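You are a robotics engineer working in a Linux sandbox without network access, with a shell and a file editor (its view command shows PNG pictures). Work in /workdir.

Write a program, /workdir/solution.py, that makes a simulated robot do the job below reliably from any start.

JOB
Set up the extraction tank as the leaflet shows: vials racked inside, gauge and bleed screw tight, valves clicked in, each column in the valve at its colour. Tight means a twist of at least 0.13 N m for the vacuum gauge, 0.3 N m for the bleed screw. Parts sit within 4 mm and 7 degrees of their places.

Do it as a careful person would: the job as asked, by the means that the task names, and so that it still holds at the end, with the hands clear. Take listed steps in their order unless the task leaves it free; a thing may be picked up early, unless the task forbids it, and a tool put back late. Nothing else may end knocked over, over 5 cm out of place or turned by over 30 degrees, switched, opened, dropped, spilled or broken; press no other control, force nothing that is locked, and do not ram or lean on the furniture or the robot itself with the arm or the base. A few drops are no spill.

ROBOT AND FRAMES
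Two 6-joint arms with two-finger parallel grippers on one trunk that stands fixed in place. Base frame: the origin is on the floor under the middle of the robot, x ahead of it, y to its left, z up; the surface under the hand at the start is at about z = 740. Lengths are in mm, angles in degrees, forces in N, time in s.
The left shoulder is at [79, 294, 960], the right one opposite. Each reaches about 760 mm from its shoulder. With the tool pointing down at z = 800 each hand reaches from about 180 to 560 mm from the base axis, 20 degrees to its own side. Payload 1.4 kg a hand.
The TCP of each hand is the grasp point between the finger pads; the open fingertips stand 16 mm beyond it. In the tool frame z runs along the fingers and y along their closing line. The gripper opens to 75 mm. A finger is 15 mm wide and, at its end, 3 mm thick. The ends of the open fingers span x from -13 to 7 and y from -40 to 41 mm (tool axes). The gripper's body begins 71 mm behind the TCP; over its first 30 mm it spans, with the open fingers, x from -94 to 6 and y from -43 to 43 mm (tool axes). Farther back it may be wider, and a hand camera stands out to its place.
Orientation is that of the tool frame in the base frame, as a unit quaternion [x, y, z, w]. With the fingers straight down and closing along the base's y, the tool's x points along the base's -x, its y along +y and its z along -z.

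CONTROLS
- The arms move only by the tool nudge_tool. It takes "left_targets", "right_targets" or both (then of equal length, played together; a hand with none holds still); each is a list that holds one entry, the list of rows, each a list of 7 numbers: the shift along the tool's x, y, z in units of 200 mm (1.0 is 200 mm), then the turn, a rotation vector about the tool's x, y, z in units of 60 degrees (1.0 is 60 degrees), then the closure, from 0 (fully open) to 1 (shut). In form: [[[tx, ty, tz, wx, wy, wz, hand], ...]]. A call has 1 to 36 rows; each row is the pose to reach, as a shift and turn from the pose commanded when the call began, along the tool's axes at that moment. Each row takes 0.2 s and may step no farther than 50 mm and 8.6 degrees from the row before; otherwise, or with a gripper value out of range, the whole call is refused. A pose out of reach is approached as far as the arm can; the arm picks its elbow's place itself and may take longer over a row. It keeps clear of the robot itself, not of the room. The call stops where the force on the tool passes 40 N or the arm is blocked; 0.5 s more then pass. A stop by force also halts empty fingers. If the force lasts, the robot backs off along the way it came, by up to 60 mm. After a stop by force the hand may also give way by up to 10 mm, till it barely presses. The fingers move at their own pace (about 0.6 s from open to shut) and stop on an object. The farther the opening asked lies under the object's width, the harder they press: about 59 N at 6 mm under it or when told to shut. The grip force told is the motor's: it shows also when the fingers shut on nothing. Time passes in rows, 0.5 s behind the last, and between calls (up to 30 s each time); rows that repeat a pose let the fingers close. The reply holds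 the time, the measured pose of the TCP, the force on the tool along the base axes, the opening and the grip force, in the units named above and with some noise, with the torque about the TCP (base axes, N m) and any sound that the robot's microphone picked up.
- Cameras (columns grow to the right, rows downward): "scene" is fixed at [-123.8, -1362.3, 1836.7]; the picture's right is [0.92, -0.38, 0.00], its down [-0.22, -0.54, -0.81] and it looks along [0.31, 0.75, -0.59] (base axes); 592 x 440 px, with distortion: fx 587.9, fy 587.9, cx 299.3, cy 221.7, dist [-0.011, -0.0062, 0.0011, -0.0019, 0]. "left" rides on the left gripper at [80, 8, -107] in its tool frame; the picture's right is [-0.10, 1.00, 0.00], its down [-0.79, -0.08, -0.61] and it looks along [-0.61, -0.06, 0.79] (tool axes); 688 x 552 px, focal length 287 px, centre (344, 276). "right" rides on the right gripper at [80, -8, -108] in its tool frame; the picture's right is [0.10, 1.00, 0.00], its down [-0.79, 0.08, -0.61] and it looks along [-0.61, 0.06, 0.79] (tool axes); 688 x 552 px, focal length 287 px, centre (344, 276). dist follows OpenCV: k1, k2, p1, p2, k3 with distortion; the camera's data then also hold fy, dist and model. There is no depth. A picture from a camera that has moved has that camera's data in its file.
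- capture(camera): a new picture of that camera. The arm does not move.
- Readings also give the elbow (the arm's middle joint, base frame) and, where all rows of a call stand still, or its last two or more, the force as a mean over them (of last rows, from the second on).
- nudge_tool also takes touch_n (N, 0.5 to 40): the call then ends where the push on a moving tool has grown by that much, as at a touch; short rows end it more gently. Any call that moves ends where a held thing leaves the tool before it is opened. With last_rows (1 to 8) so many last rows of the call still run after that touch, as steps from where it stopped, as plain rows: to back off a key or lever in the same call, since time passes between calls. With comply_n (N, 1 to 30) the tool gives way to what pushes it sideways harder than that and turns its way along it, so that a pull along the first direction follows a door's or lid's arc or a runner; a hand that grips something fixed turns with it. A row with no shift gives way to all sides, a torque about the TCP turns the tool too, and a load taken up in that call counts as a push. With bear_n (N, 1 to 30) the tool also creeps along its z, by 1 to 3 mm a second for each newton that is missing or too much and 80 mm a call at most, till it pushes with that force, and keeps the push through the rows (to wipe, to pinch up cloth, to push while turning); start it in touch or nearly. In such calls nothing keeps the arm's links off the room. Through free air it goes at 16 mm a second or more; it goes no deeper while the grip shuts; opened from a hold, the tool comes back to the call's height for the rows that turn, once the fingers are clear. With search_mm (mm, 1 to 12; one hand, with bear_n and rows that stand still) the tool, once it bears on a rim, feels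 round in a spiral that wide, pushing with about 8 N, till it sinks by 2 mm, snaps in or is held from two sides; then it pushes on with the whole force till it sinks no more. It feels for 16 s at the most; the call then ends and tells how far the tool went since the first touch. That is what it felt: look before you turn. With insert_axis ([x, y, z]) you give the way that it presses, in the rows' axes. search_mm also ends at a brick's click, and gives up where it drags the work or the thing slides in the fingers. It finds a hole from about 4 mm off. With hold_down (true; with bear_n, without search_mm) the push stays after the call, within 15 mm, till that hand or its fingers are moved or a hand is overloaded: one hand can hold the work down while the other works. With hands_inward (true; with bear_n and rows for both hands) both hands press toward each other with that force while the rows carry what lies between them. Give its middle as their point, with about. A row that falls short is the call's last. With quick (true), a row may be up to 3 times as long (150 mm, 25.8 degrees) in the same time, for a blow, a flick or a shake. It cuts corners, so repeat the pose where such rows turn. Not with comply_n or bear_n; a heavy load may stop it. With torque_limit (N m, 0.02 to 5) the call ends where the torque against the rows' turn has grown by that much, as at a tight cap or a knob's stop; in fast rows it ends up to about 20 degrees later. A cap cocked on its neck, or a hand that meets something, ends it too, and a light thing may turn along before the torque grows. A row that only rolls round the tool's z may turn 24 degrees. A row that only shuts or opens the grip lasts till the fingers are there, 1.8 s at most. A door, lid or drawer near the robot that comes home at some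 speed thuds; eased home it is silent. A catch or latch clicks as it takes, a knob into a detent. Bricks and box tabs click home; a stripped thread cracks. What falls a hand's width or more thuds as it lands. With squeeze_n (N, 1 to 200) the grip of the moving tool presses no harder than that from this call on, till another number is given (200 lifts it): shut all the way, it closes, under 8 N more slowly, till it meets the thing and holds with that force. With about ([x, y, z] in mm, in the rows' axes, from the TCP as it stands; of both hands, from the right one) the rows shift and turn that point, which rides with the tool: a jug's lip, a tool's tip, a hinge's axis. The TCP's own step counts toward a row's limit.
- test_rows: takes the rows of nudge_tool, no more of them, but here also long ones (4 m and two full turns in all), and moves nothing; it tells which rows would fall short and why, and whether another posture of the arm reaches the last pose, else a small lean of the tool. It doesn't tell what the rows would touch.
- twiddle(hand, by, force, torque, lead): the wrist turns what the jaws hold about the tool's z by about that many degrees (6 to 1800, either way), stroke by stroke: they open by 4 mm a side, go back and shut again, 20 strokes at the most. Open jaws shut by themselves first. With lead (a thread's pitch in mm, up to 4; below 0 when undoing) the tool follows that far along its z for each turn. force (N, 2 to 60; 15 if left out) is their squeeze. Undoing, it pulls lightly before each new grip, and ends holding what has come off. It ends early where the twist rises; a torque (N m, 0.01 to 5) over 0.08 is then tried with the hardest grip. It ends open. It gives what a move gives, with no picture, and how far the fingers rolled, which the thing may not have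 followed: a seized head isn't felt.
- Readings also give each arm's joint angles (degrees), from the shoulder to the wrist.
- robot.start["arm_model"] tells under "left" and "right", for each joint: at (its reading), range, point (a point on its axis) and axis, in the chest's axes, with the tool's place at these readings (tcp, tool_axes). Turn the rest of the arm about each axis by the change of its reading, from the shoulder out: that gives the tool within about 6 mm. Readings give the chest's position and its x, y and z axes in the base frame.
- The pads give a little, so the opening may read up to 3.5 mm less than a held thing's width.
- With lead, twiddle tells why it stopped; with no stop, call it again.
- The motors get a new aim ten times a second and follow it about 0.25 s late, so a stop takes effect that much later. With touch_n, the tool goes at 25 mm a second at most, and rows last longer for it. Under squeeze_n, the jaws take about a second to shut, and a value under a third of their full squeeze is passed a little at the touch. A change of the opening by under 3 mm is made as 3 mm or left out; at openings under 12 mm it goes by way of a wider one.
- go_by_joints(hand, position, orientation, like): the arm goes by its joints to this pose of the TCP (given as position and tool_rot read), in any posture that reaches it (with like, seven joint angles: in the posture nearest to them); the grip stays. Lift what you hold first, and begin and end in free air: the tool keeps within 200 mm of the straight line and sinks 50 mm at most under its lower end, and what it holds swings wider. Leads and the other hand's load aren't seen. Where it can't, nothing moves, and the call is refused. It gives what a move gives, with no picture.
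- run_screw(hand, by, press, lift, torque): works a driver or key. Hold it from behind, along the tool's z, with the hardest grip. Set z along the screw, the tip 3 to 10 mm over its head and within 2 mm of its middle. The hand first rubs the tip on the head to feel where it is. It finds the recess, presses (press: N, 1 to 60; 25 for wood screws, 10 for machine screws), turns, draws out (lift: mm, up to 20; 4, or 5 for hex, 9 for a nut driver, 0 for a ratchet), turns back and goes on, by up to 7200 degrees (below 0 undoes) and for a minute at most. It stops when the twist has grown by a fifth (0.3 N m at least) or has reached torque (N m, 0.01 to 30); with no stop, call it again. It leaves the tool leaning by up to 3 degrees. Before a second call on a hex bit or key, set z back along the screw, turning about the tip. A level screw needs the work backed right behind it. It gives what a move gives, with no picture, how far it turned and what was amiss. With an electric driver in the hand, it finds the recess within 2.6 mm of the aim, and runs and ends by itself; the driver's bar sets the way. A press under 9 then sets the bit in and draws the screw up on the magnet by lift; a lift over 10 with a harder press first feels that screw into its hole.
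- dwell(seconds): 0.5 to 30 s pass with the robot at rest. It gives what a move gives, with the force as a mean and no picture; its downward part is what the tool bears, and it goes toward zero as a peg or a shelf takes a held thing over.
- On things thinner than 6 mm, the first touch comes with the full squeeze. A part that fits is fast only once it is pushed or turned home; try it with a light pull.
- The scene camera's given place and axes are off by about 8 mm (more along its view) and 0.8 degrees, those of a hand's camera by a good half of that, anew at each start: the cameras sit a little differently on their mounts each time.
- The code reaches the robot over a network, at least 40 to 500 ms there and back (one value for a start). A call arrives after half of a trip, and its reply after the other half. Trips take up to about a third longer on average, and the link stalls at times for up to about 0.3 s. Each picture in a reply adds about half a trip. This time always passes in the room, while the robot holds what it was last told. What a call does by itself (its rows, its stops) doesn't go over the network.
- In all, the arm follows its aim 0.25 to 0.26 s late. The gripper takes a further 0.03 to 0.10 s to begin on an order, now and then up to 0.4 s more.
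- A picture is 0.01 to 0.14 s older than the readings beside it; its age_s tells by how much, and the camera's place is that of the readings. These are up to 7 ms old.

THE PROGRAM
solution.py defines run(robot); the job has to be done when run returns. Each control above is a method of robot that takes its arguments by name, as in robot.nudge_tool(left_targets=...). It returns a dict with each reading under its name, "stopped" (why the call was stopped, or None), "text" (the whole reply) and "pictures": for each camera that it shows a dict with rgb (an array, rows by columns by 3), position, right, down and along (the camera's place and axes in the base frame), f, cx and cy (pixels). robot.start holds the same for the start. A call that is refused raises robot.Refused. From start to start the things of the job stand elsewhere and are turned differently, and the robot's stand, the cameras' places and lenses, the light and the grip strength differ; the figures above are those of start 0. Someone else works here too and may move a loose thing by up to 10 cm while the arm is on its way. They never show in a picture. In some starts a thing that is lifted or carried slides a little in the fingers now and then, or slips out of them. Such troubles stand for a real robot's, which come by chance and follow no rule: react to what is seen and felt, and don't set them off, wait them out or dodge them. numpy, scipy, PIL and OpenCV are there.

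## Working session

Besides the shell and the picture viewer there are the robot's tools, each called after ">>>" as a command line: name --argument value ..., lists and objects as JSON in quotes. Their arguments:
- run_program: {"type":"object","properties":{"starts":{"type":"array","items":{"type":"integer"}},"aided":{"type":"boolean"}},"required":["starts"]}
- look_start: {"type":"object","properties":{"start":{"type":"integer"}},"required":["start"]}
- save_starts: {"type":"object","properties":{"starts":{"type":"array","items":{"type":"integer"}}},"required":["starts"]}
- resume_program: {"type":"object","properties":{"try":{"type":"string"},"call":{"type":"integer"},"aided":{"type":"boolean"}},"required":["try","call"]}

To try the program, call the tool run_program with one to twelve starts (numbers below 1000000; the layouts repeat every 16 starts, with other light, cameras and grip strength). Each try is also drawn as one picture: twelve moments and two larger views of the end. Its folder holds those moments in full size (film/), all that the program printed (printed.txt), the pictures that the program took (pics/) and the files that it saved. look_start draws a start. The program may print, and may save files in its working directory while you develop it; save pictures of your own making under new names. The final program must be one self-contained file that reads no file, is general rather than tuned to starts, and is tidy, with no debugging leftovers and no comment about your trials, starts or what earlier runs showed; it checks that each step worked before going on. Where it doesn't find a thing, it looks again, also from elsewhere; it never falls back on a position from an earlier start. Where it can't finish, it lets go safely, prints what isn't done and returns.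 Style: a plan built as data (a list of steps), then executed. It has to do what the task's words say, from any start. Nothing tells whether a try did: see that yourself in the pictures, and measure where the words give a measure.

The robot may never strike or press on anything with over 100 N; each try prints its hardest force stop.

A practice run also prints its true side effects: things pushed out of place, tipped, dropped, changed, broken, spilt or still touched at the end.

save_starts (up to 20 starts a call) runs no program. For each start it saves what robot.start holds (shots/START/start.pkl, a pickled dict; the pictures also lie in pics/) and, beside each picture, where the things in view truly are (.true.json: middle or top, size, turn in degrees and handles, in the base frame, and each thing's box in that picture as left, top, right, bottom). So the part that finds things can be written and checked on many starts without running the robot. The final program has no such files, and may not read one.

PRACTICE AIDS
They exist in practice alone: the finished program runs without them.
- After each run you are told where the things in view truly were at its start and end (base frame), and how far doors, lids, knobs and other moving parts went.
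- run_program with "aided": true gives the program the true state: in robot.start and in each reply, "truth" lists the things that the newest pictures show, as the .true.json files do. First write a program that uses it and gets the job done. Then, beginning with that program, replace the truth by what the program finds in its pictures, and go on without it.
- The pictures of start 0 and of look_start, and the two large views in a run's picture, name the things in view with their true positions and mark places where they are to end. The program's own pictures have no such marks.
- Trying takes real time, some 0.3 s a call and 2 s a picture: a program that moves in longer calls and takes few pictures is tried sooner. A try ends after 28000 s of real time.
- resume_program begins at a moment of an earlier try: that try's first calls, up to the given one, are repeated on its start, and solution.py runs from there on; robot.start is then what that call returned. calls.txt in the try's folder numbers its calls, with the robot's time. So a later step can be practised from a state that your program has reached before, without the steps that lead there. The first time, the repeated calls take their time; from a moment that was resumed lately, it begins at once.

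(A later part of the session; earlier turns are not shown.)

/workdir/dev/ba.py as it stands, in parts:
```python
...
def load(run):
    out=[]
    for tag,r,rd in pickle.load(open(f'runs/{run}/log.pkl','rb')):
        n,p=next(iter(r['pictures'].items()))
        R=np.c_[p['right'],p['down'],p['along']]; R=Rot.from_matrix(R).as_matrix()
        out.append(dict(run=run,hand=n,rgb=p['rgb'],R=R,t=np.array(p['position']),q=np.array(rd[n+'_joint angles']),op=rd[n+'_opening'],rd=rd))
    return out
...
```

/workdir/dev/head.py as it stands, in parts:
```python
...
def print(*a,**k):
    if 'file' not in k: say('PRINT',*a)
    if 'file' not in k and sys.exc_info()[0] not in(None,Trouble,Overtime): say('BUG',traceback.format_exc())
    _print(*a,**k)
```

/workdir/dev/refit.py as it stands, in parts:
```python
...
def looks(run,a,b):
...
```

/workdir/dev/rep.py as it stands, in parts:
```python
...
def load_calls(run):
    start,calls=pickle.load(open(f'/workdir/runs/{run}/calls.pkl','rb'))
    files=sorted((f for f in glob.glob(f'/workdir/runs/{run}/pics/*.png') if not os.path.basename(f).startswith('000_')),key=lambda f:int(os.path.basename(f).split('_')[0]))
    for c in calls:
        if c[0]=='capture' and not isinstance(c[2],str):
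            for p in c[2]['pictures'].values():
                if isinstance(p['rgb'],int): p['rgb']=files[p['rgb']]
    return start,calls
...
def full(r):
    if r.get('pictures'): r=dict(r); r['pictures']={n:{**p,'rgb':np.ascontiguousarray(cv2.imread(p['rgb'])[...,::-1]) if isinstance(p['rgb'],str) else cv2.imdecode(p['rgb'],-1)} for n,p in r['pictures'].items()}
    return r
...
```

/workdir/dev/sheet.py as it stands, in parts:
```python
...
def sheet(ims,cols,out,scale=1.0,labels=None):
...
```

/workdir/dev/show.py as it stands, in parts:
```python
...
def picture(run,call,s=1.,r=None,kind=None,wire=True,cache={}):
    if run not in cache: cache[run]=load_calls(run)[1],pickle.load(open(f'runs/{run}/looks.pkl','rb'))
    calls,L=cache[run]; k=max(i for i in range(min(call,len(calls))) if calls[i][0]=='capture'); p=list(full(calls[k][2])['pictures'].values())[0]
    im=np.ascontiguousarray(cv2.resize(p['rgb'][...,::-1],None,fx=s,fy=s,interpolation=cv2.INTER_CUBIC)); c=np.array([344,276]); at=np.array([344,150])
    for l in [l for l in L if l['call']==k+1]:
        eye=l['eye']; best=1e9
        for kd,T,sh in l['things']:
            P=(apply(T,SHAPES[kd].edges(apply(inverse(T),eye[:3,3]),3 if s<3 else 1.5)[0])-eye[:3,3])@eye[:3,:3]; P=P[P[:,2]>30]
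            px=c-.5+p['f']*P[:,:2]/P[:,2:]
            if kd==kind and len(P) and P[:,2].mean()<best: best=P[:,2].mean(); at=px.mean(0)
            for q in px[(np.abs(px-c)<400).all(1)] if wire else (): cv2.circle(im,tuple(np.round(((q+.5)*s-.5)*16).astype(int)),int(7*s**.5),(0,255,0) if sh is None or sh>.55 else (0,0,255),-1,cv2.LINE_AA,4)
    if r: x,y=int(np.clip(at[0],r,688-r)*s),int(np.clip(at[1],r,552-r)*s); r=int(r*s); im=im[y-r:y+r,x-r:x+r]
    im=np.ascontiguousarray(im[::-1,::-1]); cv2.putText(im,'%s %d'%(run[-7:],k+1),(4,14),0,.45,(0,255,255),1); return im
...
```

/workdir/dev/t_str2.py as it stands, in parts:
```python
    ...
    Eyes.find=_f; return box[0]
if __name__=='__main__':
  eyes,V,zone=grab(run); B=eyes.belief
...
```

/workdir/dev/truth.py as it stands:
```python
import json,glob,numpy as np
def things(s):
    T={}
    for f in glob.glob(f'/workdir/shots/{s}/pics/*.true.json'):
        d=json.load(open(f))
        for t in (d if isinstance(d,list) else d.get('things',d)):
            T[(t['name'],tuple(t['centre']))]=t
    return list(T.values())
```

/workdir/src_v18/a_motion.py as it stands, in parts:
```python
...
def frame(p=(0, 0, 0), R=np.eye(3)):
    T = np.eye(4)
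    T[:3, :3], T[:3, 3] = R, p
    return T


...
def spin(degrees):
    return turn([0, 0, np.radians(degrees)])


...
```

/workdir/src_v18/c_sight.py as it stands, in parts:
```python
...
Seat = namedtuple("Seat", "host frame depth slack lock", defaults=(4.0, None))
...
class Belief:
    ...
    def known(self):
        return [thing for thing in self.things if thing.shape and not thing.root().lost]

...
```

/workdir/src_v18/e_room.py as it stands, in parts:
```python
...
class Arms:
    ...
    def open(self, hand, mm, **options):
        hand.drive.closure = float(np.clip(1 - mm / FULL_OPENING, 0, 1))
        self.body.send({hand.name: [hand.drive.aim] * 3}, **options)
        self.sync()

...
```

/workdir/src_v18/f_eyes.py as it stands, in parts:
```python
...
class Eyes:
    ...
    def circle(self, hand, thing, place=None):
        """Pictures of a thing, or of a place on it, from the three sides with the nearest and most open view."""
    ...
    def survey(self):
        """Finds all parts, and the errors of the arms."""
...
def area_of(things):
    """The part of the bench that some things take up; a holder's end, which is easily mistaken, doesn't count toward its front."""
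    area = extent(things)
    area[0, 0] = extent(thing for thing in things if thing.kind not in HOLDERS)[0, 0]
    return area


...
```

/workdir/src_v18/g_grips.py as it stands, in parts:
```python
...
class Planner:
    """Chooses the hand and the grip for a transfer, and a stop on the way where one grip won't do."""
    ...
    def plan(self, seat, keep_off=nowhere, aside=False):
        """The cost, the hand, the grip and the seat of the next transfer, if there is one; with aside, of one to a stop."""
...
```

```bash
cd /workdir; export OPENBLAS_NUM_THREADS=1; cat dev/rep.py | head -40; cat > dev/ortho.py <<'E'
"""ortho.py run:call ...: a picture rectified onto the bench plane"""
from rep import *
def ortho(run,call,s=2,box=((200,-420),(480,200))):
    calls=load_calls(run)[1]; L=pickle.load(open(f'runs/{run}/looks.pkl','rb'))
    l=[l for l in L if l['call']>=call][0]; p=list(full(calls[l['call']-1][2])['pictures'].values())[0]
    (x0,y0),(x1,y1)=box; X,Y=np.meshgrid(np.arange(x1,x0,-1/s),np.arange(y1,y0,-1/s),indexing='ij')
    P=(np.dstack([X,Y,0*X+740])-l['eye'][:3,3])@l['eye'][:3,:3]; px=np.array([343.5,275.5])+p['f']*P[...,:2]/np.maximum(P[...,2:],1)
    im=cv2.remap(p['rgb'][...,::-1],px[...,0].astype('f4'),px[...,1].astype('f4'),cv2.INTER_LINEAR)
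    im=np.ascontiguousarray(im)
    for x in range(220,x1,20):
        for y in range(y0,y1,40): cv2.circle(im,(int((y1-y)*s),int((x1-x)*s)),2 if x%100 else 3,(0,0,255) if x%100 else (0,255,0),-1)
    cv2.putText(im,'%s %d'%(run,l['call']),(4,14),0,.5,(0,255,255),1); return im
if __name__=='__main__':
    sheet([ortho(a.split(':')[0],int(a.split(':')[1])) for a in sys.argv[1:]],1,'v/a.png')
E
python dev/ortho.py 018_start79:47 018_start79:253
```

```text
from lib import *
import time
from truth import things as truth_things
class End(Exception): pass
def load_calls(run):
    start,calls=pickle.load(open(f'/workdir/runs/{run}/calls.pkl','rb'))
    files=sorted((f for f in glob.glob(f'/workdir/runs/{run}/pics/*.png') if not os.path.basename(f).startswith('000_')),key=lambda f:int(os.path.basename(f).split('_')[0]))
    for c in calls:
        if c[0]=='capture' and not isinstance(c[2],str):
            for p in c[2]['pictures'].values():
                if isinstance(p['rgb'],int): p['rgb']=files[p['rgb']]
    return start,calls
class Replay:
    Refused=KeyError
    def __init__(s,run):
        s.start,s.calls=load_calls(run); s.k=0; s.npic=0
    def __getattr__(s,name):
        def call(**k):
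            if s.k>=len(s.calls): raise End()
            n,k0,r=s.calls[s.k][:3]; s.k+=1
            if n!=name: raise End('diverged at %d: %s for %s'%(s.k,name,n))
            s.npic+=name=='capture'
            return full(r)
        return call
def full(r):
    if r.get('pictures'): r=dict(r); r['pictures']={n:{**p,'rgb':np.ascontiguousarray(cv2.imread(p['rgb'])[...,::-1]) if isinstance(p['rgb'],str) else cv2.imdecode(p['rgb'],-1)} for n,p in r['pictures'].items()}
    return r
def setup(robot):
    body=Body(robot); B=Belief(body,robot.start['pictures']); arms=Arms(body,B); return body,B,arms,Eyes(body,B,arms)
def shots_of(run):
    "(hand, picture, readings) of every capture"
    R=Replay(run); body=Body(R); out=[]
    for c in R.calls:
        n,k,r=c[:3]
        if isinstance(r,str) or n=='test_rows': continue
        if n=='capture': out.append((k['camera'],full(r)['pictures'][k['camera']],c[3] if len(c)>3 else body.readings()))
        else: body.take(r)
    return R.start,out
def offline_survey(run):
    start,S=shots_of(run); body,B,arms,eyes=setup(FakeRobot(start)); V=[]; left=list(S)
```

View /workdir/v/a.png

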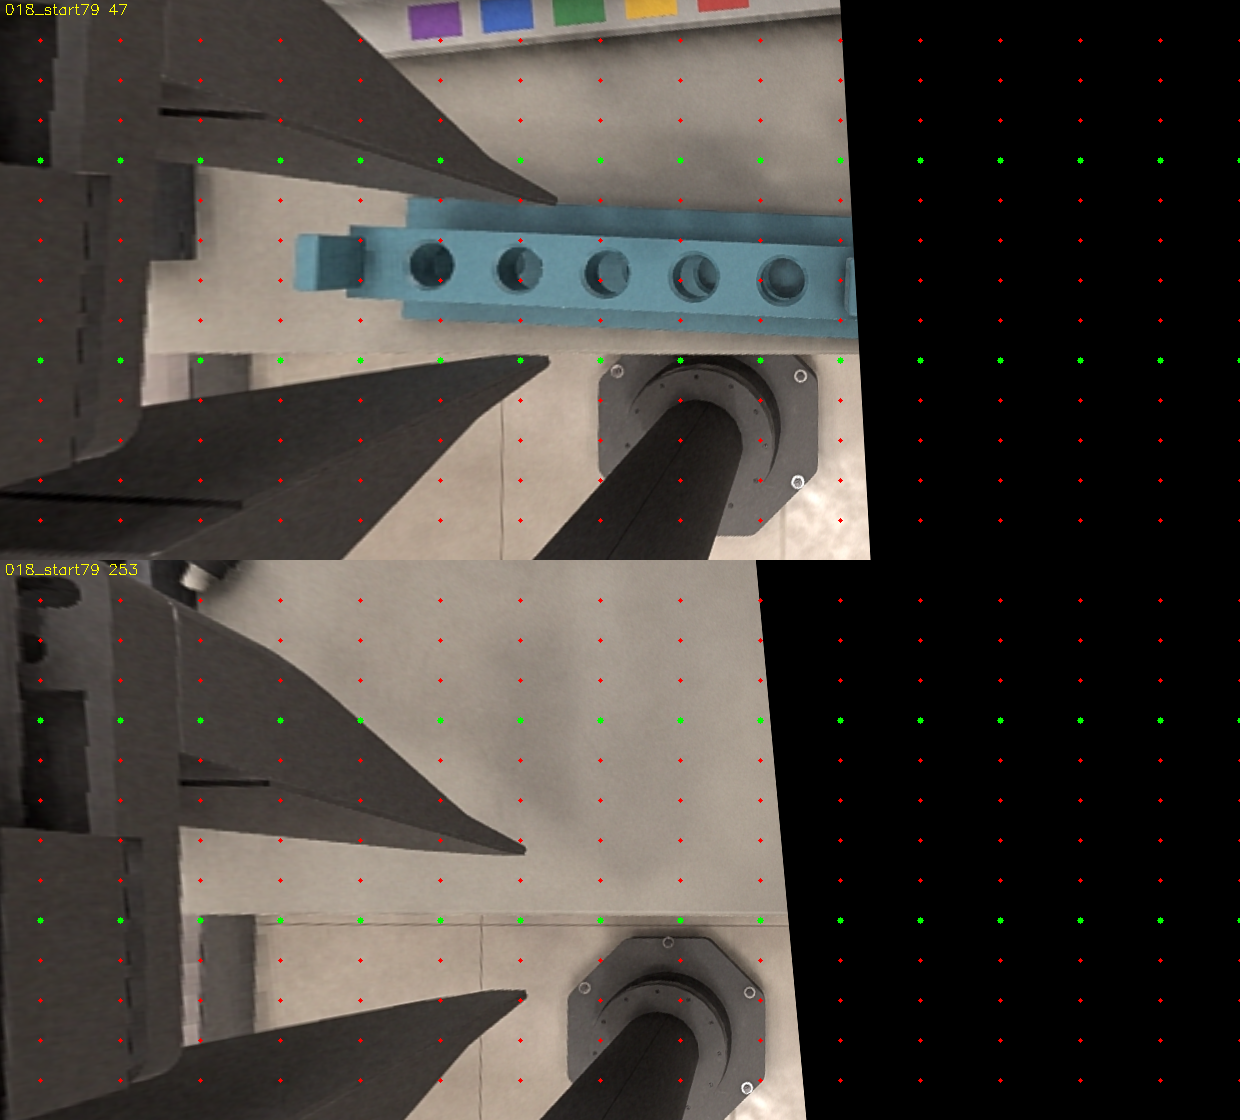

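```bash
cd /workdir; cat src/b_shapes.py | sed -n 60,183p
```

```text
        self.radius = np.linalg.norm(self.extremes - self.centre, axis=1).max()

    def cast(self, eye, rays):
        """For each unit ray from the eye: how far it goes, and the tone and the normal of what it hits."""
        reach, normals = [], []
        if self.opaque.any():
            faces = self.normals[self.opaque]
            slope = (rays @ faces.reshape(-1, 3).T).reshape(len(rays), -1, 6)
            t = (self.offsets[self.opaque] - faces @ eye) / np.where(np.abs(slope) < 1e-9, 1e-9, slope)
            entering = np.where(slope < 0, t, -np.inf)
            near = entering.max(2)
            reach.append(np.where((near > 0) & (near < np.where(slope >= 0, t, np.inf).min(2)), near, np.inf))
            normals.append(faces[np.arange(len(faces)), entering.argmax(2)])
        if len(self.rods):
            start, flat = eye[:2] - self.rods[:, :2], rays[:, :2]
            a, b = (flat ** 2).sum(1, keepdims=True) + 1e-12, flat @ start.T
            square = b ** 2 - a * ((start ** 2).sum(1) - self.rods[:, 2] ** 2)
            root = np.sqrt(np.maximum(square, 0))
            caps = (self.rods[:, 3:] - eye[2]) / np.where(np.abs(rays[:, 2]) < 1e-9, 1e-9, rays[:, 2])[:, None, None]
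            side = (-b - root) / a
            near, far = np.maximum(side, caps.min(2)), np.minimum((-b + root) / a, caps.max(2))
            reach.append(np.where((square > 0) & (near > 0) & (near < far), near, np.inf))
            radial = np.dstack([(start + side[..., None] * flat[:, None]) / self.rods[:, 2:3], np.zeros_like(side)])
            normals.append(np.where((side < near)[..., None], -np.sign(rays[:, 2])[:, None, None] * UP, radial))
        reach = np.hstack(reach)
        rows, first = np.arange(len(rays)), reach.argmin(1)
        return reach[rows, first], self.tones[first], np.concatenate(normals, 1)[rows, first]

    def edges(self, eye, step):
        """Points and directions of the edges and outlines that may show from the eye."""
        points, directions = [], []
        for corners, normals, offsets in zip(*(a[self.opaque] for a in (self.corners, self.normals, self.offsets))):
            facing = np.abs(corners @ normals.T - offsets)[:, normals @ eye > offsets] < 1e-3
            flat = abs(corners[1, 2] - corners[0, 2]) < 0.2
            for a, b in SEAMS:
                if (facing[a] & facing[b]).any() and (a & b & 1 or not flat):
                    points.append(spaced(corners[a], corners[b], step))
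                    directions.append(np.tile(unit(corners[b] - corners[a]), (len(points[-1]), 1)))
        for x, y, radius, low, high in self.rods:
            angles = np.linspace(0, 2 * np.pi, max(8, int(2 * np.pi * radius / step)), endpoint=False)
            ring = np.c_[np.cos(angles), np.sin(angles), 0 * angles]
            for z in ([high] if high - low < 0.2 else [low, high]):
                points.append([x, y, z] + radius * ring)
                directions.append(np.cross(UP, ring))
            away = eye[:2] - [x, y]
            if high - low > 1 and norm(away) > radius:
                for sign in (-1, 1):
                    angle = np.arctan2(away[1], away[0]) + sign * np.arccos(radius / norm(away))
                    foot = np.array([x + radius * np.cos(angle), y + radius * np.sin(angle), low])
                    points.append(spaced(foot, foot + (high - low) * UP, step))
                    directions.append(np.tile(UP, (len(points[-1]), 1)))
        points, directions = np.vstack(points), np.vstack(directions)
        return points[points[:, 2] > self.shaded_to], directions[points[:, 2] > self.shaded_to]

    @cached_property
    def cloud(self):
        """Points on the surface, a few millimetres apart."""
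        points = []
        for corners in self.corners:
            for a, b, c in FACES:
                u, v = corners[b] - corners[a], corners[c] - corners[a]
                s, t = (w.reshape(-1, 1) for w in np.meshgrid(*(np.linspace(0, 1, int(norm(w) / 8) + 2) for w in (u, v))))
                points.append(corners[a] + s * u + t * v + s * t * (corners[b | c] - corners[b] - v))
        for x, y, radius, low, high in self.rods:
            s, t = np.meshgrid(np.linspace(0, 2 * np.pi, int(0.8 * radius) + 6, endpoint=False),
                               np.linspace(low, high, int((high - low) / 8) + 2))
            points.append(np.c_[x + radius * np.cos(s.ravel()), y + radius * np.sin(s.ravel()), t.ravel()])
        points = np.vstack(points)
        return points[np.unique(np.round(points / 1.5), axis=0, return_index=True)[1]]

    def distance(self, points):
        """How far each point is from the shape at least; below zero inside."""
        x, y, z = points = np.ascontiguousarray(points.T)
        across, along, radius, low, high = self.rods.T[..., None]
        bricks = (self.normals @ points - self.offsets[..., None]).max(1, initial=-np.inf)
        rods = np.maximum(np.sqrt((x - across) ** 2 + (y - along) ** 2) - radius, np.maximum(low - z, z - high))
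        return np.vstack([bricks, rods]).min(0)


def decal(z):
    return z, z + 0.1


SHAPES = {
    "tank": Shape(brick(142, 50, (0, 7), "black"), brick(130.2, 39, (7, 12.7), "floor"),
                  *walls(130, 39, 7, (12.7, 92), "glass"), *walls(130.4, 39.2, 7.5, (92, 92.7), "black")),
    "rack": Shape(brick(121, 30, (0, 2.8), "teal"), brick(99.8, 14, (2.8, 9.2), "teal"), brick(99.8, 14, (32, 51.7), "teal"),
                  *[brick(sorted((92.4 * s, 99.8 * s)), 14, (9.2, 32), "teal") for s in (-1, 1)],
                  *[brick(sorted((92.4 * s, 99.8 * s)), 9.6, (51.7, 69.3), "teal") for s in (-1, 1)],
                  *[rod(8.3, decal(51.7), "pit", x) for x in SLOTS]),
    "lid": Shape(brick(122, 31, (0, 6), "black"), brick(130, 39, (6, 11.9), "grey"), brick(126, 15.1, (11.9, 25.6), "grey"),
                 *[brick((x - 12, x + 12), y, decal(11.9), colour)
                   for x, colour in zip(SLOTS, COLOURS) for y in ((-35, -19), (19, 35))],
                 *[rod(3.3, decal(25.6), "hole", x) for x in SLOTS],
                 *[rod(4.8, (25.6, 37), "grey", x) for x in (-STUD, STUD)], shaded_to=10),
    "strip": Shape(brick(117.8, 16, (0, 14), "slate"), *[rod(3.8, decal(14), "hole", x) for x in STORES]),
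    "tray": Shape(brick(117.8, 19, (0, 24.3), "slate")),
    "vial": Shape(rod(7.4, (0, 66), "brown"), rod(6.3, decal(66), "hole")),
    "gauge": Shape(rod(9.3, (0, 14.5), "brass"), rod(20, (14.5, 33), "black"), rod(18.2, decal(33), "white")),
    "screw": Shape(rod(9.1, (0, 13.3), "brass"), rod(13, (13.3, 26), "brass")),
    "valve": Shape(rod(3.1, (0, 10), "white"), rod(5.6, (10, 18), "black"), rod(7.2, (18, 32), "black"),
                   rod(3.8, decal(32), "hole")),
    **{colour: Shape(rod(3, (0, 10), "white"), rod(7.4, (10, 23), "white"), rod(7.4, (23, 54.5), colour),
                     rod(7.4, (54.5, 67.7), "white"), rod(9.6, (67.7, 70), "white")) for colour in COLOURS},
}

TRUNK = Shape(brick((-65, 158), 428, (780, 855), "black"), brick((-70, 10), 40, (855, 1500), "black"),
              *[brick((0, 120), (y - 55, y + 55), (855, 1030), "black") for y in (-300, 300)])

# Cuts through a finger along the tool's z: z, front x, back x, thickness.
FINGER = np.array([[16, 4, -3, 2], [13, 6.5, -6.3, 2.5], [6, 6.5, -12.5, 3.7], [-2, 6.5, -19.1, 5.2],
                   [-12, 6.5, -25.3, 6.8], [-27, 6.5, -34.8, 12.9], [-42, 6.5, -45, 19.3], [-71, 6.5, -94, 24]])


@lru_cache(maxsize=None)
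def gripper(opening, side):
    """The hand in its tool frame; side is 1 for the left hand and -1 for the right."""
    fingers = [(np.array([[cut[1 + a], sign * (opening / 2 + b * cut[3]), cut[0]]
                          for a in (0, 1) for b in (0, 1) for cut in pair]), "black")
               for sign in (-1, 1) for pair in zip(FINGER, FINGER[1:])]
    camera = apply(frame([80, 8 * side, -107.5], turn([0, np.radians(-37.7), 0])), brick((-42, 8), 15, (-27, 3), "glass")[0])
    return Shape(*fingers, brick((-94, 7), max(43, opening / 2 + 22), (-101, -71), "black"),
                 brick((-80, 2), opening / 2 + 1, (-71, -62), "black"),
                 rod(33, (-215, -101), "black", -44), (camera, "glass"), brick((-15, 70), 12, (-143, -120), "glass"))
```

```bash
cd /workdir; cat src/g_grips.py
```

```text
# ---------------------------------------------------------------- choosing grips

Grip = namedtuple("Grip", "frame width cost")     # the tool's frame within the thing's
Stance = namedtuple("Stance", "cost frame opening")

HOVER = 14.0                                      # how far over its seat's mouth a thing is held for a last look
TIPS, PADS = (1, 0, 11.5), (-1, 0, 7)             # points between the fingers that a thing's axis may pass through
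BULGES = [(-90, 0, -71), (80, 0, -107)]           # the back of the gripper, and the camera
ROUND_GRIPS = {"vial": [59, 45], "valve": [25.5], "gauge": [25], "screw": [20.5], **dict.fromkeys(COLOURS, [60, 45, 32])}
PITCHES = [-135, -120, -105, -90, -75, -60, -45, -38, -30, -15, 0, 15, 30, 45, 55, 65, 75, 82, 90, 105, 120, 135, 142]
LONG_GRIPS = {"rack": (48, 28.0, PADS), "lid": (20.5, 30.2, TIPS)}
TABS = [(-96, 0, 61), (96, 0, 61)]                # the rack's handles, for where no finger fits beside it


@lru_cache(maxsize=None)
def grips(kind):
    """The ways to hold a kind of thing."""
    shape, found = SHAPES[kind], []
    if kind in LONG_GRIPS:
        height, width, pinch = LONG_GRIPS[kind]
        for yaw, pitch in product((0, 180), (-15, 0, 12, 24)):
            found += [Grip(tool([x, 0, height], yaw, pitch) @ frame(np.negative(pinch)), width, abs(x) / 12 + abs(pitch) / 25)
                      for x in (-34, -17, 0, 17, 34)]
            found += [Grip(tool(tab, yaw + 90, pitch) @ frame(np.negative(TIPS)), 7.4, 18 + abs(pitch) / 25)
                      for tab in TABS if kind == "rack"]
        return found
    for rank, height in enumerate(ROUND_GRIPS[kind]):
        width = 2 * max(radius for _, _, radius, low, high in shape.rods if low <= height <= high)
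        for pitch in PITCHES + [-165, -150, 150, 165, 180] * (kind in THREADS):
            for pinch in (PADS, TIPS):
                T = tool([0, 0, height], 0, pitch) @ frame(np.negative(pinch))
                snag = -gripper(round(width), 1).distance(apply(inverse(T), shape.cloud)).min()
                end_on = kind == "valve" and -60 < pitch < -20           # the camera would look down its axis
                if snag < 2.6:
                    found.append(Grip(T, width, abs(pitch - 15) / 70 + (pinch is TIPS) + 0.3 * rank + 2.5 * (snag > 1) + 3 * end_on))
    if kind == "valve":                           # end to end, for one that lies where no finger fits beside it
        lying = frame(shape.centre, turn([0, -np.pi / 2, 0]))
        found += [Grip(lying @ tool([0, 0, 0], yaw, pitch) @ frame(np.negative(TIPS)), 2 * shape.half[2], 3 + abs(pitch) / 40)
                  for yaw in (-90, 90) for pitch in (-30, -15, 0, 15, 30, 45)]
    return found


def tilt_of(T):
    """By how many degrees a tool frame is off pointing straight down."""
    return np.degrees(np.arccos(np.clip(-T[2, 2], -1, 1)))


def lift_of(thing):
    return max(0.0, thing.sunk_to - thing.pose()[2, 3]) + 28


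def alike(thing, T):
    """Frames in which a thing would look the same as in a given one."""
    if thing.big:
        return [T]
    axis, height = T[:3, 2], ROUND_GRIPS[thing.kind][0]
    if abs(axis[2]) > 0.985:
        R = np.diag([1.0, np.sign(axis[2]), np.sign(axis[2])])
        return [frame(T[:3, 3] + height * (axis - R[:, 2]), spin(angle) @ R) for angle in range(0, 360, 15)]
    level = unit(cross(UP, axis))
    R = np.c_[cross(level, axis), level, axis]
    return [frame(T[:3, 3], R @ spin(angle)) for angle in (0, 180, 13, -13, 167, 193, 25, -25, 155, 205)]


# Ways to straddle a thing: cost, room at each finger, a shift across and along it, a turn and a lean.
STRADDLES = [(0, 7, 0, 0, 0, 0), (1.2, 4.5, 0, 0, 0, 0), (2.2, 2.5, 0, 0, 0, 0)]
SKEW_STRADDLES = sorted(STRADDLES + [(2.4 + 0.5 * abs(across) + 0.2 * abs(along) + 0.05 * abs(degrees), 4, across, along, degrees, 0)
                                     for across in (0, -2, 2, -4.5, 4.5, -7, 7) for along in (0, -4, 4) for degrees in (0, -20, 20)])
LEANING_STRADDLES = STRADDLES + [(2.4 + 0.3 * abs(lean), 6, 0, 0, 0, lean) for lean in (-7, 7, -12, 12, -17, 17)]


class Stances:
    """Rates how a hand can come straight down to take up, or to put down, a thing that has a frame."""

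    def __init__(self, room, thing, T, rise, taking, tight=0.0):
        self.room, self.hand, self.frames, self.rise = room, room.hand, alike(thing, T), rise
        self.tight = tight                        # the least clearance that will do
        self.care = 1 if taking else 2
        self.widest = 0 if thing.big else 2 * thing.shape.rods[:, 2].max()
        self.straddles = STRADDLES
        if taking and (thing.big or abs(T[2, 2]) < 0.3):
            self.straddles = LEANING_STRADDLES if thing.big else SKEW_STRADDLES
        self.reached, self.rated = {}, {}

    def awkwardness(self, T, q, leeway):
        tilt, bend = tilt_of(T), abs(np.degrees(q[4]) - 90)
        return (self.care * (max(0, tilt - 30) / 25 + max(0, tilt - 56) / 6) + 6 * abs(T[2, 1]) + 20 * max(0, abs(T[2, 1]) - 0.27)
                + 4 * (self.care - 1) * max(0, T[2, 0] - 0.35)
                + max(0, 14 - leeway) / 5 + bend / 100 + max(0, bend - 38) ** 2 / 200 + 0.25 * abs(q[5]))

    def reachable(self, grip, near=None):
        """The tool frames in reach for a grip, each with what its posture costs."""
        if id(grip) not in self.reached:
            options = []
            for T in (T @ grip.frame for T in self.frames):
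                in_the_open = T[2, 2] < 0.1 and apply(T, BULGES)[:, 2].min() > BENCH
                low = self.hand.solve(T, False) if in_the_open else None
                high = None if low is None else self.hand.solve(shifted(T, self.rise * UP), False)
                leeway = 0 if high is None else min(self.hand.leeway(low), self.hand.leeway(high))
                if leeway > 1:
                    options.append((self.awkwardness(T, low, leeway) + (0 if near is None else 2 * np.abs(high - near).max()), T))
            self.reached[id(grip)] = sorted(options, key=lambda option: option[0])
        return self.reached[id(grip)]

    def bound(self, grip):
        """What a grip costs here at least."""
        if id(grip) in self.rated:
            return self.rated[id(grip)].cost
        return self.reachable(grip)[0][0] if self.reachable(grip) else np.inf

    def best(self, grip, near=None):
        if id(grip) not in self.rated:
            best = Stance(np.inf, None, None)
            for (cost, T), (extra, slack, across, along, degrees, lean) in product(self.reachable(grip, near), self.straddles):
                if cost + extra < best.cost:
                    opening, least = max(grip.width, self.widest - 1) + 2 * slack, 5.0
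                    ahead = cross(UP, T[:3, 1])
                    S = twisted(T, np.r_[across * T[:3, 1] + along * ahead, np.radians(degrees * UP + lean * ahead)], apply(T, TIPS))
                    for z in (0, 10, 22, 36, self.rise):
                        if least > self.tight and z <= self.rise and cost + extra + 0.6 * (5 - least) < best.cost:
                            least = min(least, self.room.clearance(shifted(S, z * UP), opening))
                    total = cost + extra + 0.6 * (5 - least)
                    q = self.hand.solve(S) if least > self.tight and total < best.cost else None
                    if q is not None and self.room.arm_room(q, opening) > 2 * self.tight:
                        trunk = self.hand.trunk_room(q, opening)
                        if trunk > 14 + 0.5 * self.tight:
                            best = min(best, Stance(total + max(0, 30 - trunk) / 7, S, opening), key=lambda stance: stance.cost)
            self.rated[id(grip)] = best
        return self.rated[id(grip)]


def nowhere(places):
    return np.zeros(len(places), bool)


class Planner:
    """Chooses the hand and the grip for a transfer, and a stop on the way where one grip won't do."""

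    def __init__(self, belief, thing, tight=0.0):
        self.belief, self.thing, self.tight = belief, thing, tight
        self.rooms = [Room(belief, hand, [thing], alone=True) for hand in belief.hands.values()]
        self.others = [other for other in belief.known() if other is not thing and other.root() not in belief.hands.values()]
        self.source = [Stances(room, thing, thing.pose(), lift_of(thing), True, tight) for room in self.rooms]

    def at(self, seat):
        return [Stances(room, self.thing, seat_frame(seat), seat.depth + HOVER, False, self.tight) for room in self.rooms]

    def options(self, ends):
        """Each grip of each hand with its own cost, and what it costs at least at one end of a transfer; the cheapest first."""
        options = [(grip.cost + 3 * self.thing.failed.count((end.hand.name, id(grip))), end.bound(grip), side, grip)
                   for side, end in enumerate(ends) for grip in grips(self.thing.kind)]
        return sorted(options, key=lambda option: option[0] + option[1])

    def transfer(self, ends, others, limit=np.inf):
        """The least cost under a limit of a transfer between two places, and its hand and grip."""
        choice = None
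        for own, bound, side, grip in self.options(ends):
            if own + bound >= limit:
                break
            here, there = ends[side], others[side]
            if own + bound + there.bound(grip) < limit and own + here.best(grip).cost + there.bound(grip) < limit:
                cost = own + here.best(grip).cost + there.best(grip).cost
                if cost < limit:
                    limit, choice = cost, (here.hand, grip)
        return limit, choice

    def sidelined(self, y):
        """By how much a place is too near to the sides of the job's area, where other people's things may stand."""
        right, left = self.belief.area[:, 1]
        return np.maximum(0, 85 - np.minimum(y - right, left - y))

    def open_spots(self, keep_off):
        """Handy places on the bench with room around them."""
        (front, right), (back, left) = self.belief.area
        spots = np.array([[x, y, BENCH + 7] for x in np.arange(front + 22, back - 20, 12) for y in np.arange(right + 15, left - 10, 12)])
        free = np.min([other.shape.distance(apply(inverse(other.pose()), spots)) for other in self.others], 0)
        reach = np.min([np.linalg.norm(spots[:, :2] - room.hand.chain.points[0, :2], axis=1) for room in self.rooms], 0)
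        merit = (np.minimum(free, 70) + 0.4 * np.minimum(spots[:, 0] - front, 60) - 0.15 * np.abs(reach - 330)
                 - 0.05 * np.linalg.norm(spots - self.thing.middle(), axis=1) - 0.6 * self.sidelined(spots[:, 1]))
        merit[(free < 26) | keep_off(spots[:, :2])] = -np.inf
        for _ in range(8):
            if np.isfinite(merit.max()):
                spot = spots[merit.argmax()]
                merit[np.linalg.norm(spots - spot, axis=1) < 110] = -np.inf
                yield spot

    def stops(self, keep_off, tilts):
        """Places to put the thing down, each with a surcharge: on the bench, and in empty holes."""
        thing, seats = self.thing, []
        stands = int(thing.kind in THREADS and thing.pose()[2, 2] > -0.7)
        poses = [(0, 0)] * stands + list(product(range(0, 360, 45), tilts[stands:]))
        for spot, (yaw, tilt) in product(self.open_spots(keep_off), poses):
            R = Rotation.from_euler("ZY", (yaw, tilt), degrees=True).as_matrix()
            place = np.r_[(spot - R @ thing.shape.centre)[:2], BENCH - (thing.shape.extremes @ R[2]).min()]
            rolls_off = (1 + 2 * (thing.kind == "vial")) * abs(R[1, 2]) * max(0, 1.5 - (spot[0] - self.belief.area[0, 0]) / 80)
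            extra = 2 * (thing.kind == "vial") + rolls_off + abs(wrap(tilt, 90)) / 4 + 6 * stands * (tilt > 0)
            extra += self.sidelined(spot[1]) ** 2 / 400
            seats.append((extra + norm(place - thing.middle()) / 150, Seat(None, frame(place, R), 10)))
        for holder in (other for other in self.others if other.kind == HOLDER_OF.get(thing.kind)):
            floor, mouth = HOLDERS[holder.kind]
            for x in STORES:
                top = apply(holder.pose(), [[x, 0, mouth + 10]])
                if all(other.shape.distance(apply(inverse(other.pose()), top))[0] > 12
                       for other in self.others + [thing] if other is not holder):
                    seats.append((2.0, Seat(holder, frame([x, 0, floor]), mouth - floor, 5)))
        return sorted(seats, key=lambda pair: pair[0])

    def plan(self, seat, keep_off=nowhere, aside=False):
        """The cost, the hand, the grip and the seat of the next transfer, if there is one; with aside, of one to a stop."""
        goal = seat and self.at(seat)
        best, choice = (np.inf, None) if aside else self.transfer(self.source, goal)
        first = seat
        if best > 11 and not self.thing.big:
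            best -= 4
            for extra, stop in self.stops(keep_off, (90, 105, 120) if self.thing.pose()[2, 2] < -0.7 else (90,)):
                between = self.at(stop)
                least = min(sum(self.options(goal)[0][:2]), 40) if goal else 0
                cost, leg = self.transfer(self.source, between, best - extra - least)
                if leg:
                    onward, second = self.transfer(goal, between, best - extra - cost) if goal else (0, True)
                    onward = onward if second else 40
                    if extra + cost + onward < best - 0.3:
                        best, choice, first = extra + cost + onward, leg, stop
        return choice and (best, *choice, first)
```

```bash
cd /workdir; cat dev/dry.py; cat dev/plan_test.py | head -40; sed -n 275,300p src/h_hands.py
```

```text
"""dry run of the plan on a saved world: ideal arms, no pictures. args: S or S:seed (a loose thing is moved now and then)"""
import sys,pickle,glob,os
src=''.join(open(f).read() for f in sorted(glob.glob('/workdir/src/*.py')))
open('/tmp/all.py','w').write(src); os.chdir('/tmp'); exec(compile(src,'/tmp/all.py','exec'))
WIDTH=[0]
def follow(self,paths,wrenches=None,slop=0,**o):
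    for n,p in paths.items():
        d=self.drives[n]; d.q=d.aim=d.motors=np.array(p[-1]); d.opening=WIDTH[0] if d.closure>=1 else 75*(1-d.closure)
        d.torque=np.array([0,0,.2+(TURNS.pop() if 'torque_limit' in o and TURNS else 'torque_limit' in o)])
        assert d.q.shape==(6,)
    return True
TURNS=[]
Body.follow=follow
Body.send=lambda s,aims,**o:follow(s,aims)
Body.take=lambda s,r:r
Eyes.look=lambda s,h,*a,**k:{}
Eyes.snap=lambda s,h:None
Eyes.has_come_along=lambda *a:False
Eyes.slide=lambda *a:None
Eyes.absorb=lambda s,v,*a,**k:{t:1 for t in s.belief.known()}
_g=Hands.shut
def shut(s,h,t,g,*a,**k): WIDTH[0]=g.width; return _g(s,h,t,g,*a,**k)
Hands.shut=shut
_p=Hands.press
def press(s,h,pushes): _p(s,h,pushes); s.body.snaps+=len(pushes)>1
Hands.press=press
_d=Hands.draw
def draw(s,*a,**k): WIDTH[0]=7; return _d(s,*a,**k)
Hands.draw=draw
_t=Hands.screw_down
def screw_down(s,t,seat,tq): TURNS[:]=[0,0]; h=_t(s,t,seat,tq); t.local=seat.frame; return h
Hands.screw_down=screw_down
_f=Hands.feels_bench
def feels(s,h,x,y):
    rise=Arms.rise; Arms.rise=lambda *a:(rise(*a),OK.append(1)); OK=[]
    try: _f(s,h,x,y)
    finally: Arms.rise=rise
    return bool(OK) and x>EDGE[0]
Hands.feels_bench=feels; EDGE=[0]
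def scatter(B,t,rnd,far=100):
    "someone moves a loose thing"
    T=t.pose(); others=[o for o in B.known() if o is not t]
    for _ in range(200):
        a=rnd.uniform(0,6.3); d=rnd.uniform(40,far)*np.array([np.cos(a),np.sin(a),0]); N=turned(T,t.middle(),rnd.uniform(-1,1)*(15 if t.big else 180)); N=shifted(N,d)
        if t.sunk_to>BENCH+5 and not t.big: return
        c=apply(N,t.shape.cloud)
        if c[:,0].min()>EDGE[0]+10 and c[:,0].max()<720 and all(o.shape.distance(apply(inverse(o.pose()),c)).min()>6 for o in others): t.local=N; say('SCATTER',t.kind,t.middle()); return
def survey(self):
    B=self.belief; W=pickle.load(open(f'/workdir/dev/world{S}.pkl','rb'))
    for t,(k,T,sunk,lost) in zip(B.things[2:],W['things']):
        if not lost: B.put(t,T,spread(1,1)); t.sunk_to=sunk
    for n,(e,c) in W['hands'].items(): B.hands[n].errors=e
    EDGE[0]=self.parts['tank'][0].local[0,3]-335
    if SEED:
        rnd=np.random.default_rng(SEED*100+S)
        for t in B.known():
            if t.kind in('valve','gauge','screw',*COLOURS) and rnd.random()<.5: scatter(B,t,rnd)
        for h in B.hands.values(): h.errors[:6]=np.radians(rnd.normal(size=6)*[.7,.7,.7,2.2,1.3,1.8])
    if os.environ.get('FLIP'):
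        k=os.environ['FLIP']; t=self.parts[k][0]; t.local=t.local@frame([0,0,2*t.shape.centre[2]],np.diag([1.,-1,-1]))
    if os.environ.get('NOM'):
        for h in B.hands.values(): h.errors[14]+=float(os.environ['NOM'])
    B.area=area_of(B.known())
Eyes.survey=survey
exec(compile(open('/workdir/dev/head.py').read(),'/workdir/dev/head.py','exec'))
class Fake:
    Refused=KeyError
    def __init__(s,st): s.start=st
    def __getattr__(s,n): return lambda **k:dict(text='',stopped=None)
for A in sys.argv[1:]:
    S,SEED=map(int,(A+':0').split(':')[:2])
    LOG=open(f'/tmp/dry{A}.txt','w'); _print('==',A,flush=True); execute(Fake(pickle.load(open(f'/workdir/shots/{S}/start.pkl','rb'))),PLAN[:13] if os.environ.get('FLIP') else PLAN)
from rep import *
def load(s):
    st=pickle.load(open(f'shots/{s}/start.pkl','rb')); body,B,arms,eyes=setup(FakeRobot(st)); W=pickle.load(open(f'dev/world{s}.pkl','rb'))
    for t,(k,T,sunk,lost) in zip(B.things[2:],W['things']):
        if not lost: B.put(t,T,spread(1,1)); t.sunk_to=sunk
    for n,(e,c) in W['hands'].items(): B.hands[n].errors=e
    B.area=W['area']; return body,B,arms,eyes
def show(P,hand,grip,seat,final):
    a=np.degrees(np.arctan2(grip.frame[0,2],-grip.frame[2,2])); return '%s%d/%.0f%s'%(hand.name[0],round(a),P.cost,'' if seat is final else '>hole' if seat.host else '>bench')
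def do(B,t,seat):
    o=[]
    for k in range(3):
        t0=time.time(); P=Planner(B,t)
        try: h,g,first=P.plan(seat,lambda p:np.zeros(len(p),bool))
        except Trouble as e: o.append('FAIL'); first=seat; h=None
        if h: o.append(show(P,h,g,first,seat)+('(%.0fs)'%(time.time()-t0) if time.time()-t0>4 else ''))
        B.put(t,seat_frame(first),spread(1,1),first.host)
        if first is seat: break
    return ''.join(o)
if __name__=='__main__':
  for s in map(int,sys.argv[2:]):
    body,B,arms,eyes=load(s); p=eyes.parts; tank,rack,lid=p['tank'][0],p['rack'][0],p['lid'][0]
    P0=Planner(B,rack); tank.local=frame([min(float(sys.argv[1]),tank.local[0,3]),tank.local[1,3],740],spin(-90)); L=lid.local; lid.lost=True
    o=[do(B,rack,Seat(tank,frame([0,0,12.7]),80))]; lid.lost=False; lid.local=frame([tank.local[0,3]-100,tank.local[1,3],740],spin(-90))
    o+=['V']+[do(B,v,Seat(rack,frame([x,0,9.2]),71)) for v,x in zip(p['vial'],SLOTS)]
    o+=['L',do(B,lid,Seat(tank,frame([0,0,86.7]),6)),'G',do(B,p['gauge'][0],Seat(lid,frame([-STUD,0,26]),11)),do(B,p['screw'][0],Seat(lid,frame([STUD,0,26]),11))]
    o+=['v']+[do(B,v,Seat(lid,frame([x,0,15.6]),10)) for v,x in zip(p['valve'],SLOTS) if not v.lost]
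    o+=['C']+[do(B,p[c][0],Seat(lid,frame([x,0,37.6]),10)) for c,x in zip(COLOURS,SLOTS)]
    print(s,*o,flush=True)
            if not self.withdraw(hand, seat.host, seat.depth + HOVER - self.height(hand, seat)):
                return opening
            if not self.confirm(hand, seat.host) or gap(hand.pose(), self.aim_at(hand, seat, final, 0))[1] > 15:
                final, opening = self.carry(hand, seat)
        raise Trouble("the %s doesn't go into the %s" % (thing.name, seat.host.name))

    def transfer(self, hand, thing, grip, seat):
        """Picks a thing up and puts it in a seat; says whether it is there."""
        lift, host = lift_of(thing), thing.parent if thing.goal and thing.parent is thing.goal.host else None
        stance = self.grasp(hand, thing, grip)
        if stance is None:
            return False
        thing.sunk_to = 0.0
        if self.withdraw(hand, host, lift + 8):
            self.eyes.look(hand)
            self.release(hand, seat, self.insert(hand, seat))
        else:
            self.release(hand, thing.goal, stance.opening)
        self.confirm(hand, thing)
        return is_seated(thing, seat)

    def upright_grip(self, thing, seat, merit):
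        """The hand and the grip from above that suit some work on a seated thing best."""
        planner, options = Planner(self.belief, thing, -1.0), []
        for (now, then), grip in product(zip(planner.source, planner.at(seat)), grips(thing.kind)):
            if tilt_of(grip.frame) < 46 and np.isfinite(then.best(grip).cost + now.best(grip).cost):
```

```bash
cd /workdir; export OPENBLAS_NUM_THREADS=1; cat > dev/t_reach.py <<'E'
from plan_test import *
for s in (1,5,7,11,15,10,0):
    body,B,arms,eyes=load(s); p=eyes.parts; tank,rack,lid=p['tank'][0],p['rack'][0],p['lid'][0]
    B.area=area_of(B.known()); y=tank.local[1,3]; o=[]
    x0=tank.local[0,3]
    for t in B.known():
        if not t.big: t.lost=True
    for x in (480,500,520,535,550,565):
        tank.local=frame([x,y,740],spin(-90)); lid.local=frame([x-97,y,740],spin(-90)); rack.local=frame([x-171,y,740],spin(-90))
        r=Planner(B,rack).plan(Seat(tank,frame([0,0,13.5]),80,5.5))
        o.append('%d:%s'%(x,'%s a%.0f %.1f'%(r[1].name[0],np.degrees(np.arctan2(r[2].frame[0,2],-r[2].frame[2,2])),r[0]) if r else '-'))
    print(s,'tank0 %.0f y %.0f front %.0f'%(x0,y,B.area[0,0]),*o)
for y in (0,-50,-100,-300):
    o=[]
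    for x in (480,500,520,535,550,565):
        tank.local=frame([x,y,740],spin(-90)); lid.local=frame([x-97,y,740],spin(-90)); rack.local=frame([x-171,y,740],spin(-90))
        r=Planner(B,rack).plan(Seat(tank,frame([0,0,13.5]),80,5.5))
        o.append('%d:%s'%(x,'%s a%.0f %.1f'%(r[1].name[0],np.degrees(np.arctan2(r[2].frame[0,2],-r[2].frame[2,2])),r[0]) if r else '-'))
    print(y,*o)
E
python dev/t_reach.py; for s in 65 69 75 79 87 74 64; do python - <<E
import pickle
W=pickle.load(open('runs/018_start$s/survey.pkl','rb')); print($s,W['area'].round().tolist(),[(k,T[:2,3].round().tolist()) for k,T,_,l in W['things'] if k in('tank','rack','lid')])
E
done
```

```text
1 tank0 611 y -215 front 311 480:r a-12 6.8 500:r a-12 7.6 520:r a-12 8.8 535:r a0 19.1 550:r a0 19.1 565:r a0 19.1
5 tank0 657 y -169 front 306 480:r a-12 6.5 500:r a-12 6.9 520:r a-12 8.0 535:r a-12 10.4 550:r a0 19.0 565:r a0 19.0
7 tank0 626 y -57 front 301 480:r a-12 8.6 500:r a0 19.2 520:r a0 19.4 535:r a0 19.3 550:r a0 19.3 565:r a0 19.3
11 tank0 628 y -109 front 316 480:r a-12 6.9 500:r a-12 8.1 520:r a-12 11.8 535:r a0 19.2 550:r a0 19.2 565:r a0 19.2
15 tank0 621 y -76 front 329 480:r a-12 6.9 500:r a-12 8.3 520:r a0 19.0 535:r a0 19.3 550:r a0 19.3 565:r a0 19.3
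10 tank0 608 y -83 front 279 480:r a-12 6.6 500:r a-12 7.9 520:r a-12 11.5 535:r a0 19.2 550:r a0 19.2 565:r a0 19.2
0 tank0 582 y -128 front 252 480:r a-12 6.4 500:r a-12 7.1 520:r a-12 8.6 535:r a0 18.9 550:r a0 19.1 565:r a0 19.1
0 480:l a12 9.8 500:l a0 19.0 520:r a0 19.4 535:r a0 19.4 550:r a0 19.4 565:l a0 19.4
-50 480:r a-12 7.6 500:r a-12 10.2 520:r a0 19.3 535:r a0 19.3 550:r a0 19.3 565:r a0 19.3
-100 480:r a-12 6.4 500:r a-12 7.6 520:r a-12 10.4 535:r a0 19.2 550:r a0 19.2 565:r a0 19.2
-300 480:r a12 6.6 500:r a12 6.8 520:r a12 7.7 535:r a12 8.6 550:r a0 19.2 565:r a0 19.2
65 [[312.0, -541.0], [696.0, 117.0]] [('lid', [468.0, -249.0]), ('rack', [345.0, -265.0]), ('tank', [613.0, -215.0])]
69 [[307.0, -583.0], [711.0, 177.0]] [('lid', [489.0, -177.0]), ('rack', [360.0, -192.0]), ('tank', [659.0, -169.0])]
75 [[316.0, -450.0], [702.0, 210.0]] [('lid', [480.0, -123.0]), ('rack', [351.0, -108.0]), ('tank', [630.0, -109.0])]
79 [[329.0, -411.0], [677.0, 265.0]] [('lid', [497.0, -93.0]), ('rack', [360.0, -69.0]), ('tank', [622.0, -76.0])]
87 [[301.0, -436.0], [678.0, 301.0]] [('lid', [493.0, -82.0]), ('rack', [379.0, -113.0]), ('tank', [626.0, -57.0])]
74 [[279.0, -462.0], [662.0, 319.0]] [('lid', [480.0, -102.0]), ('rack', [310.0, -117.0]), ('tank', [608.0, -84.0])]
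64 [[252.0, -511.0], [642.0, 236.0]] [('lid', [459.0, -128.0]), ('rack', [339.0, -144.0]), ('tank', [582.0, -127.0])]
```

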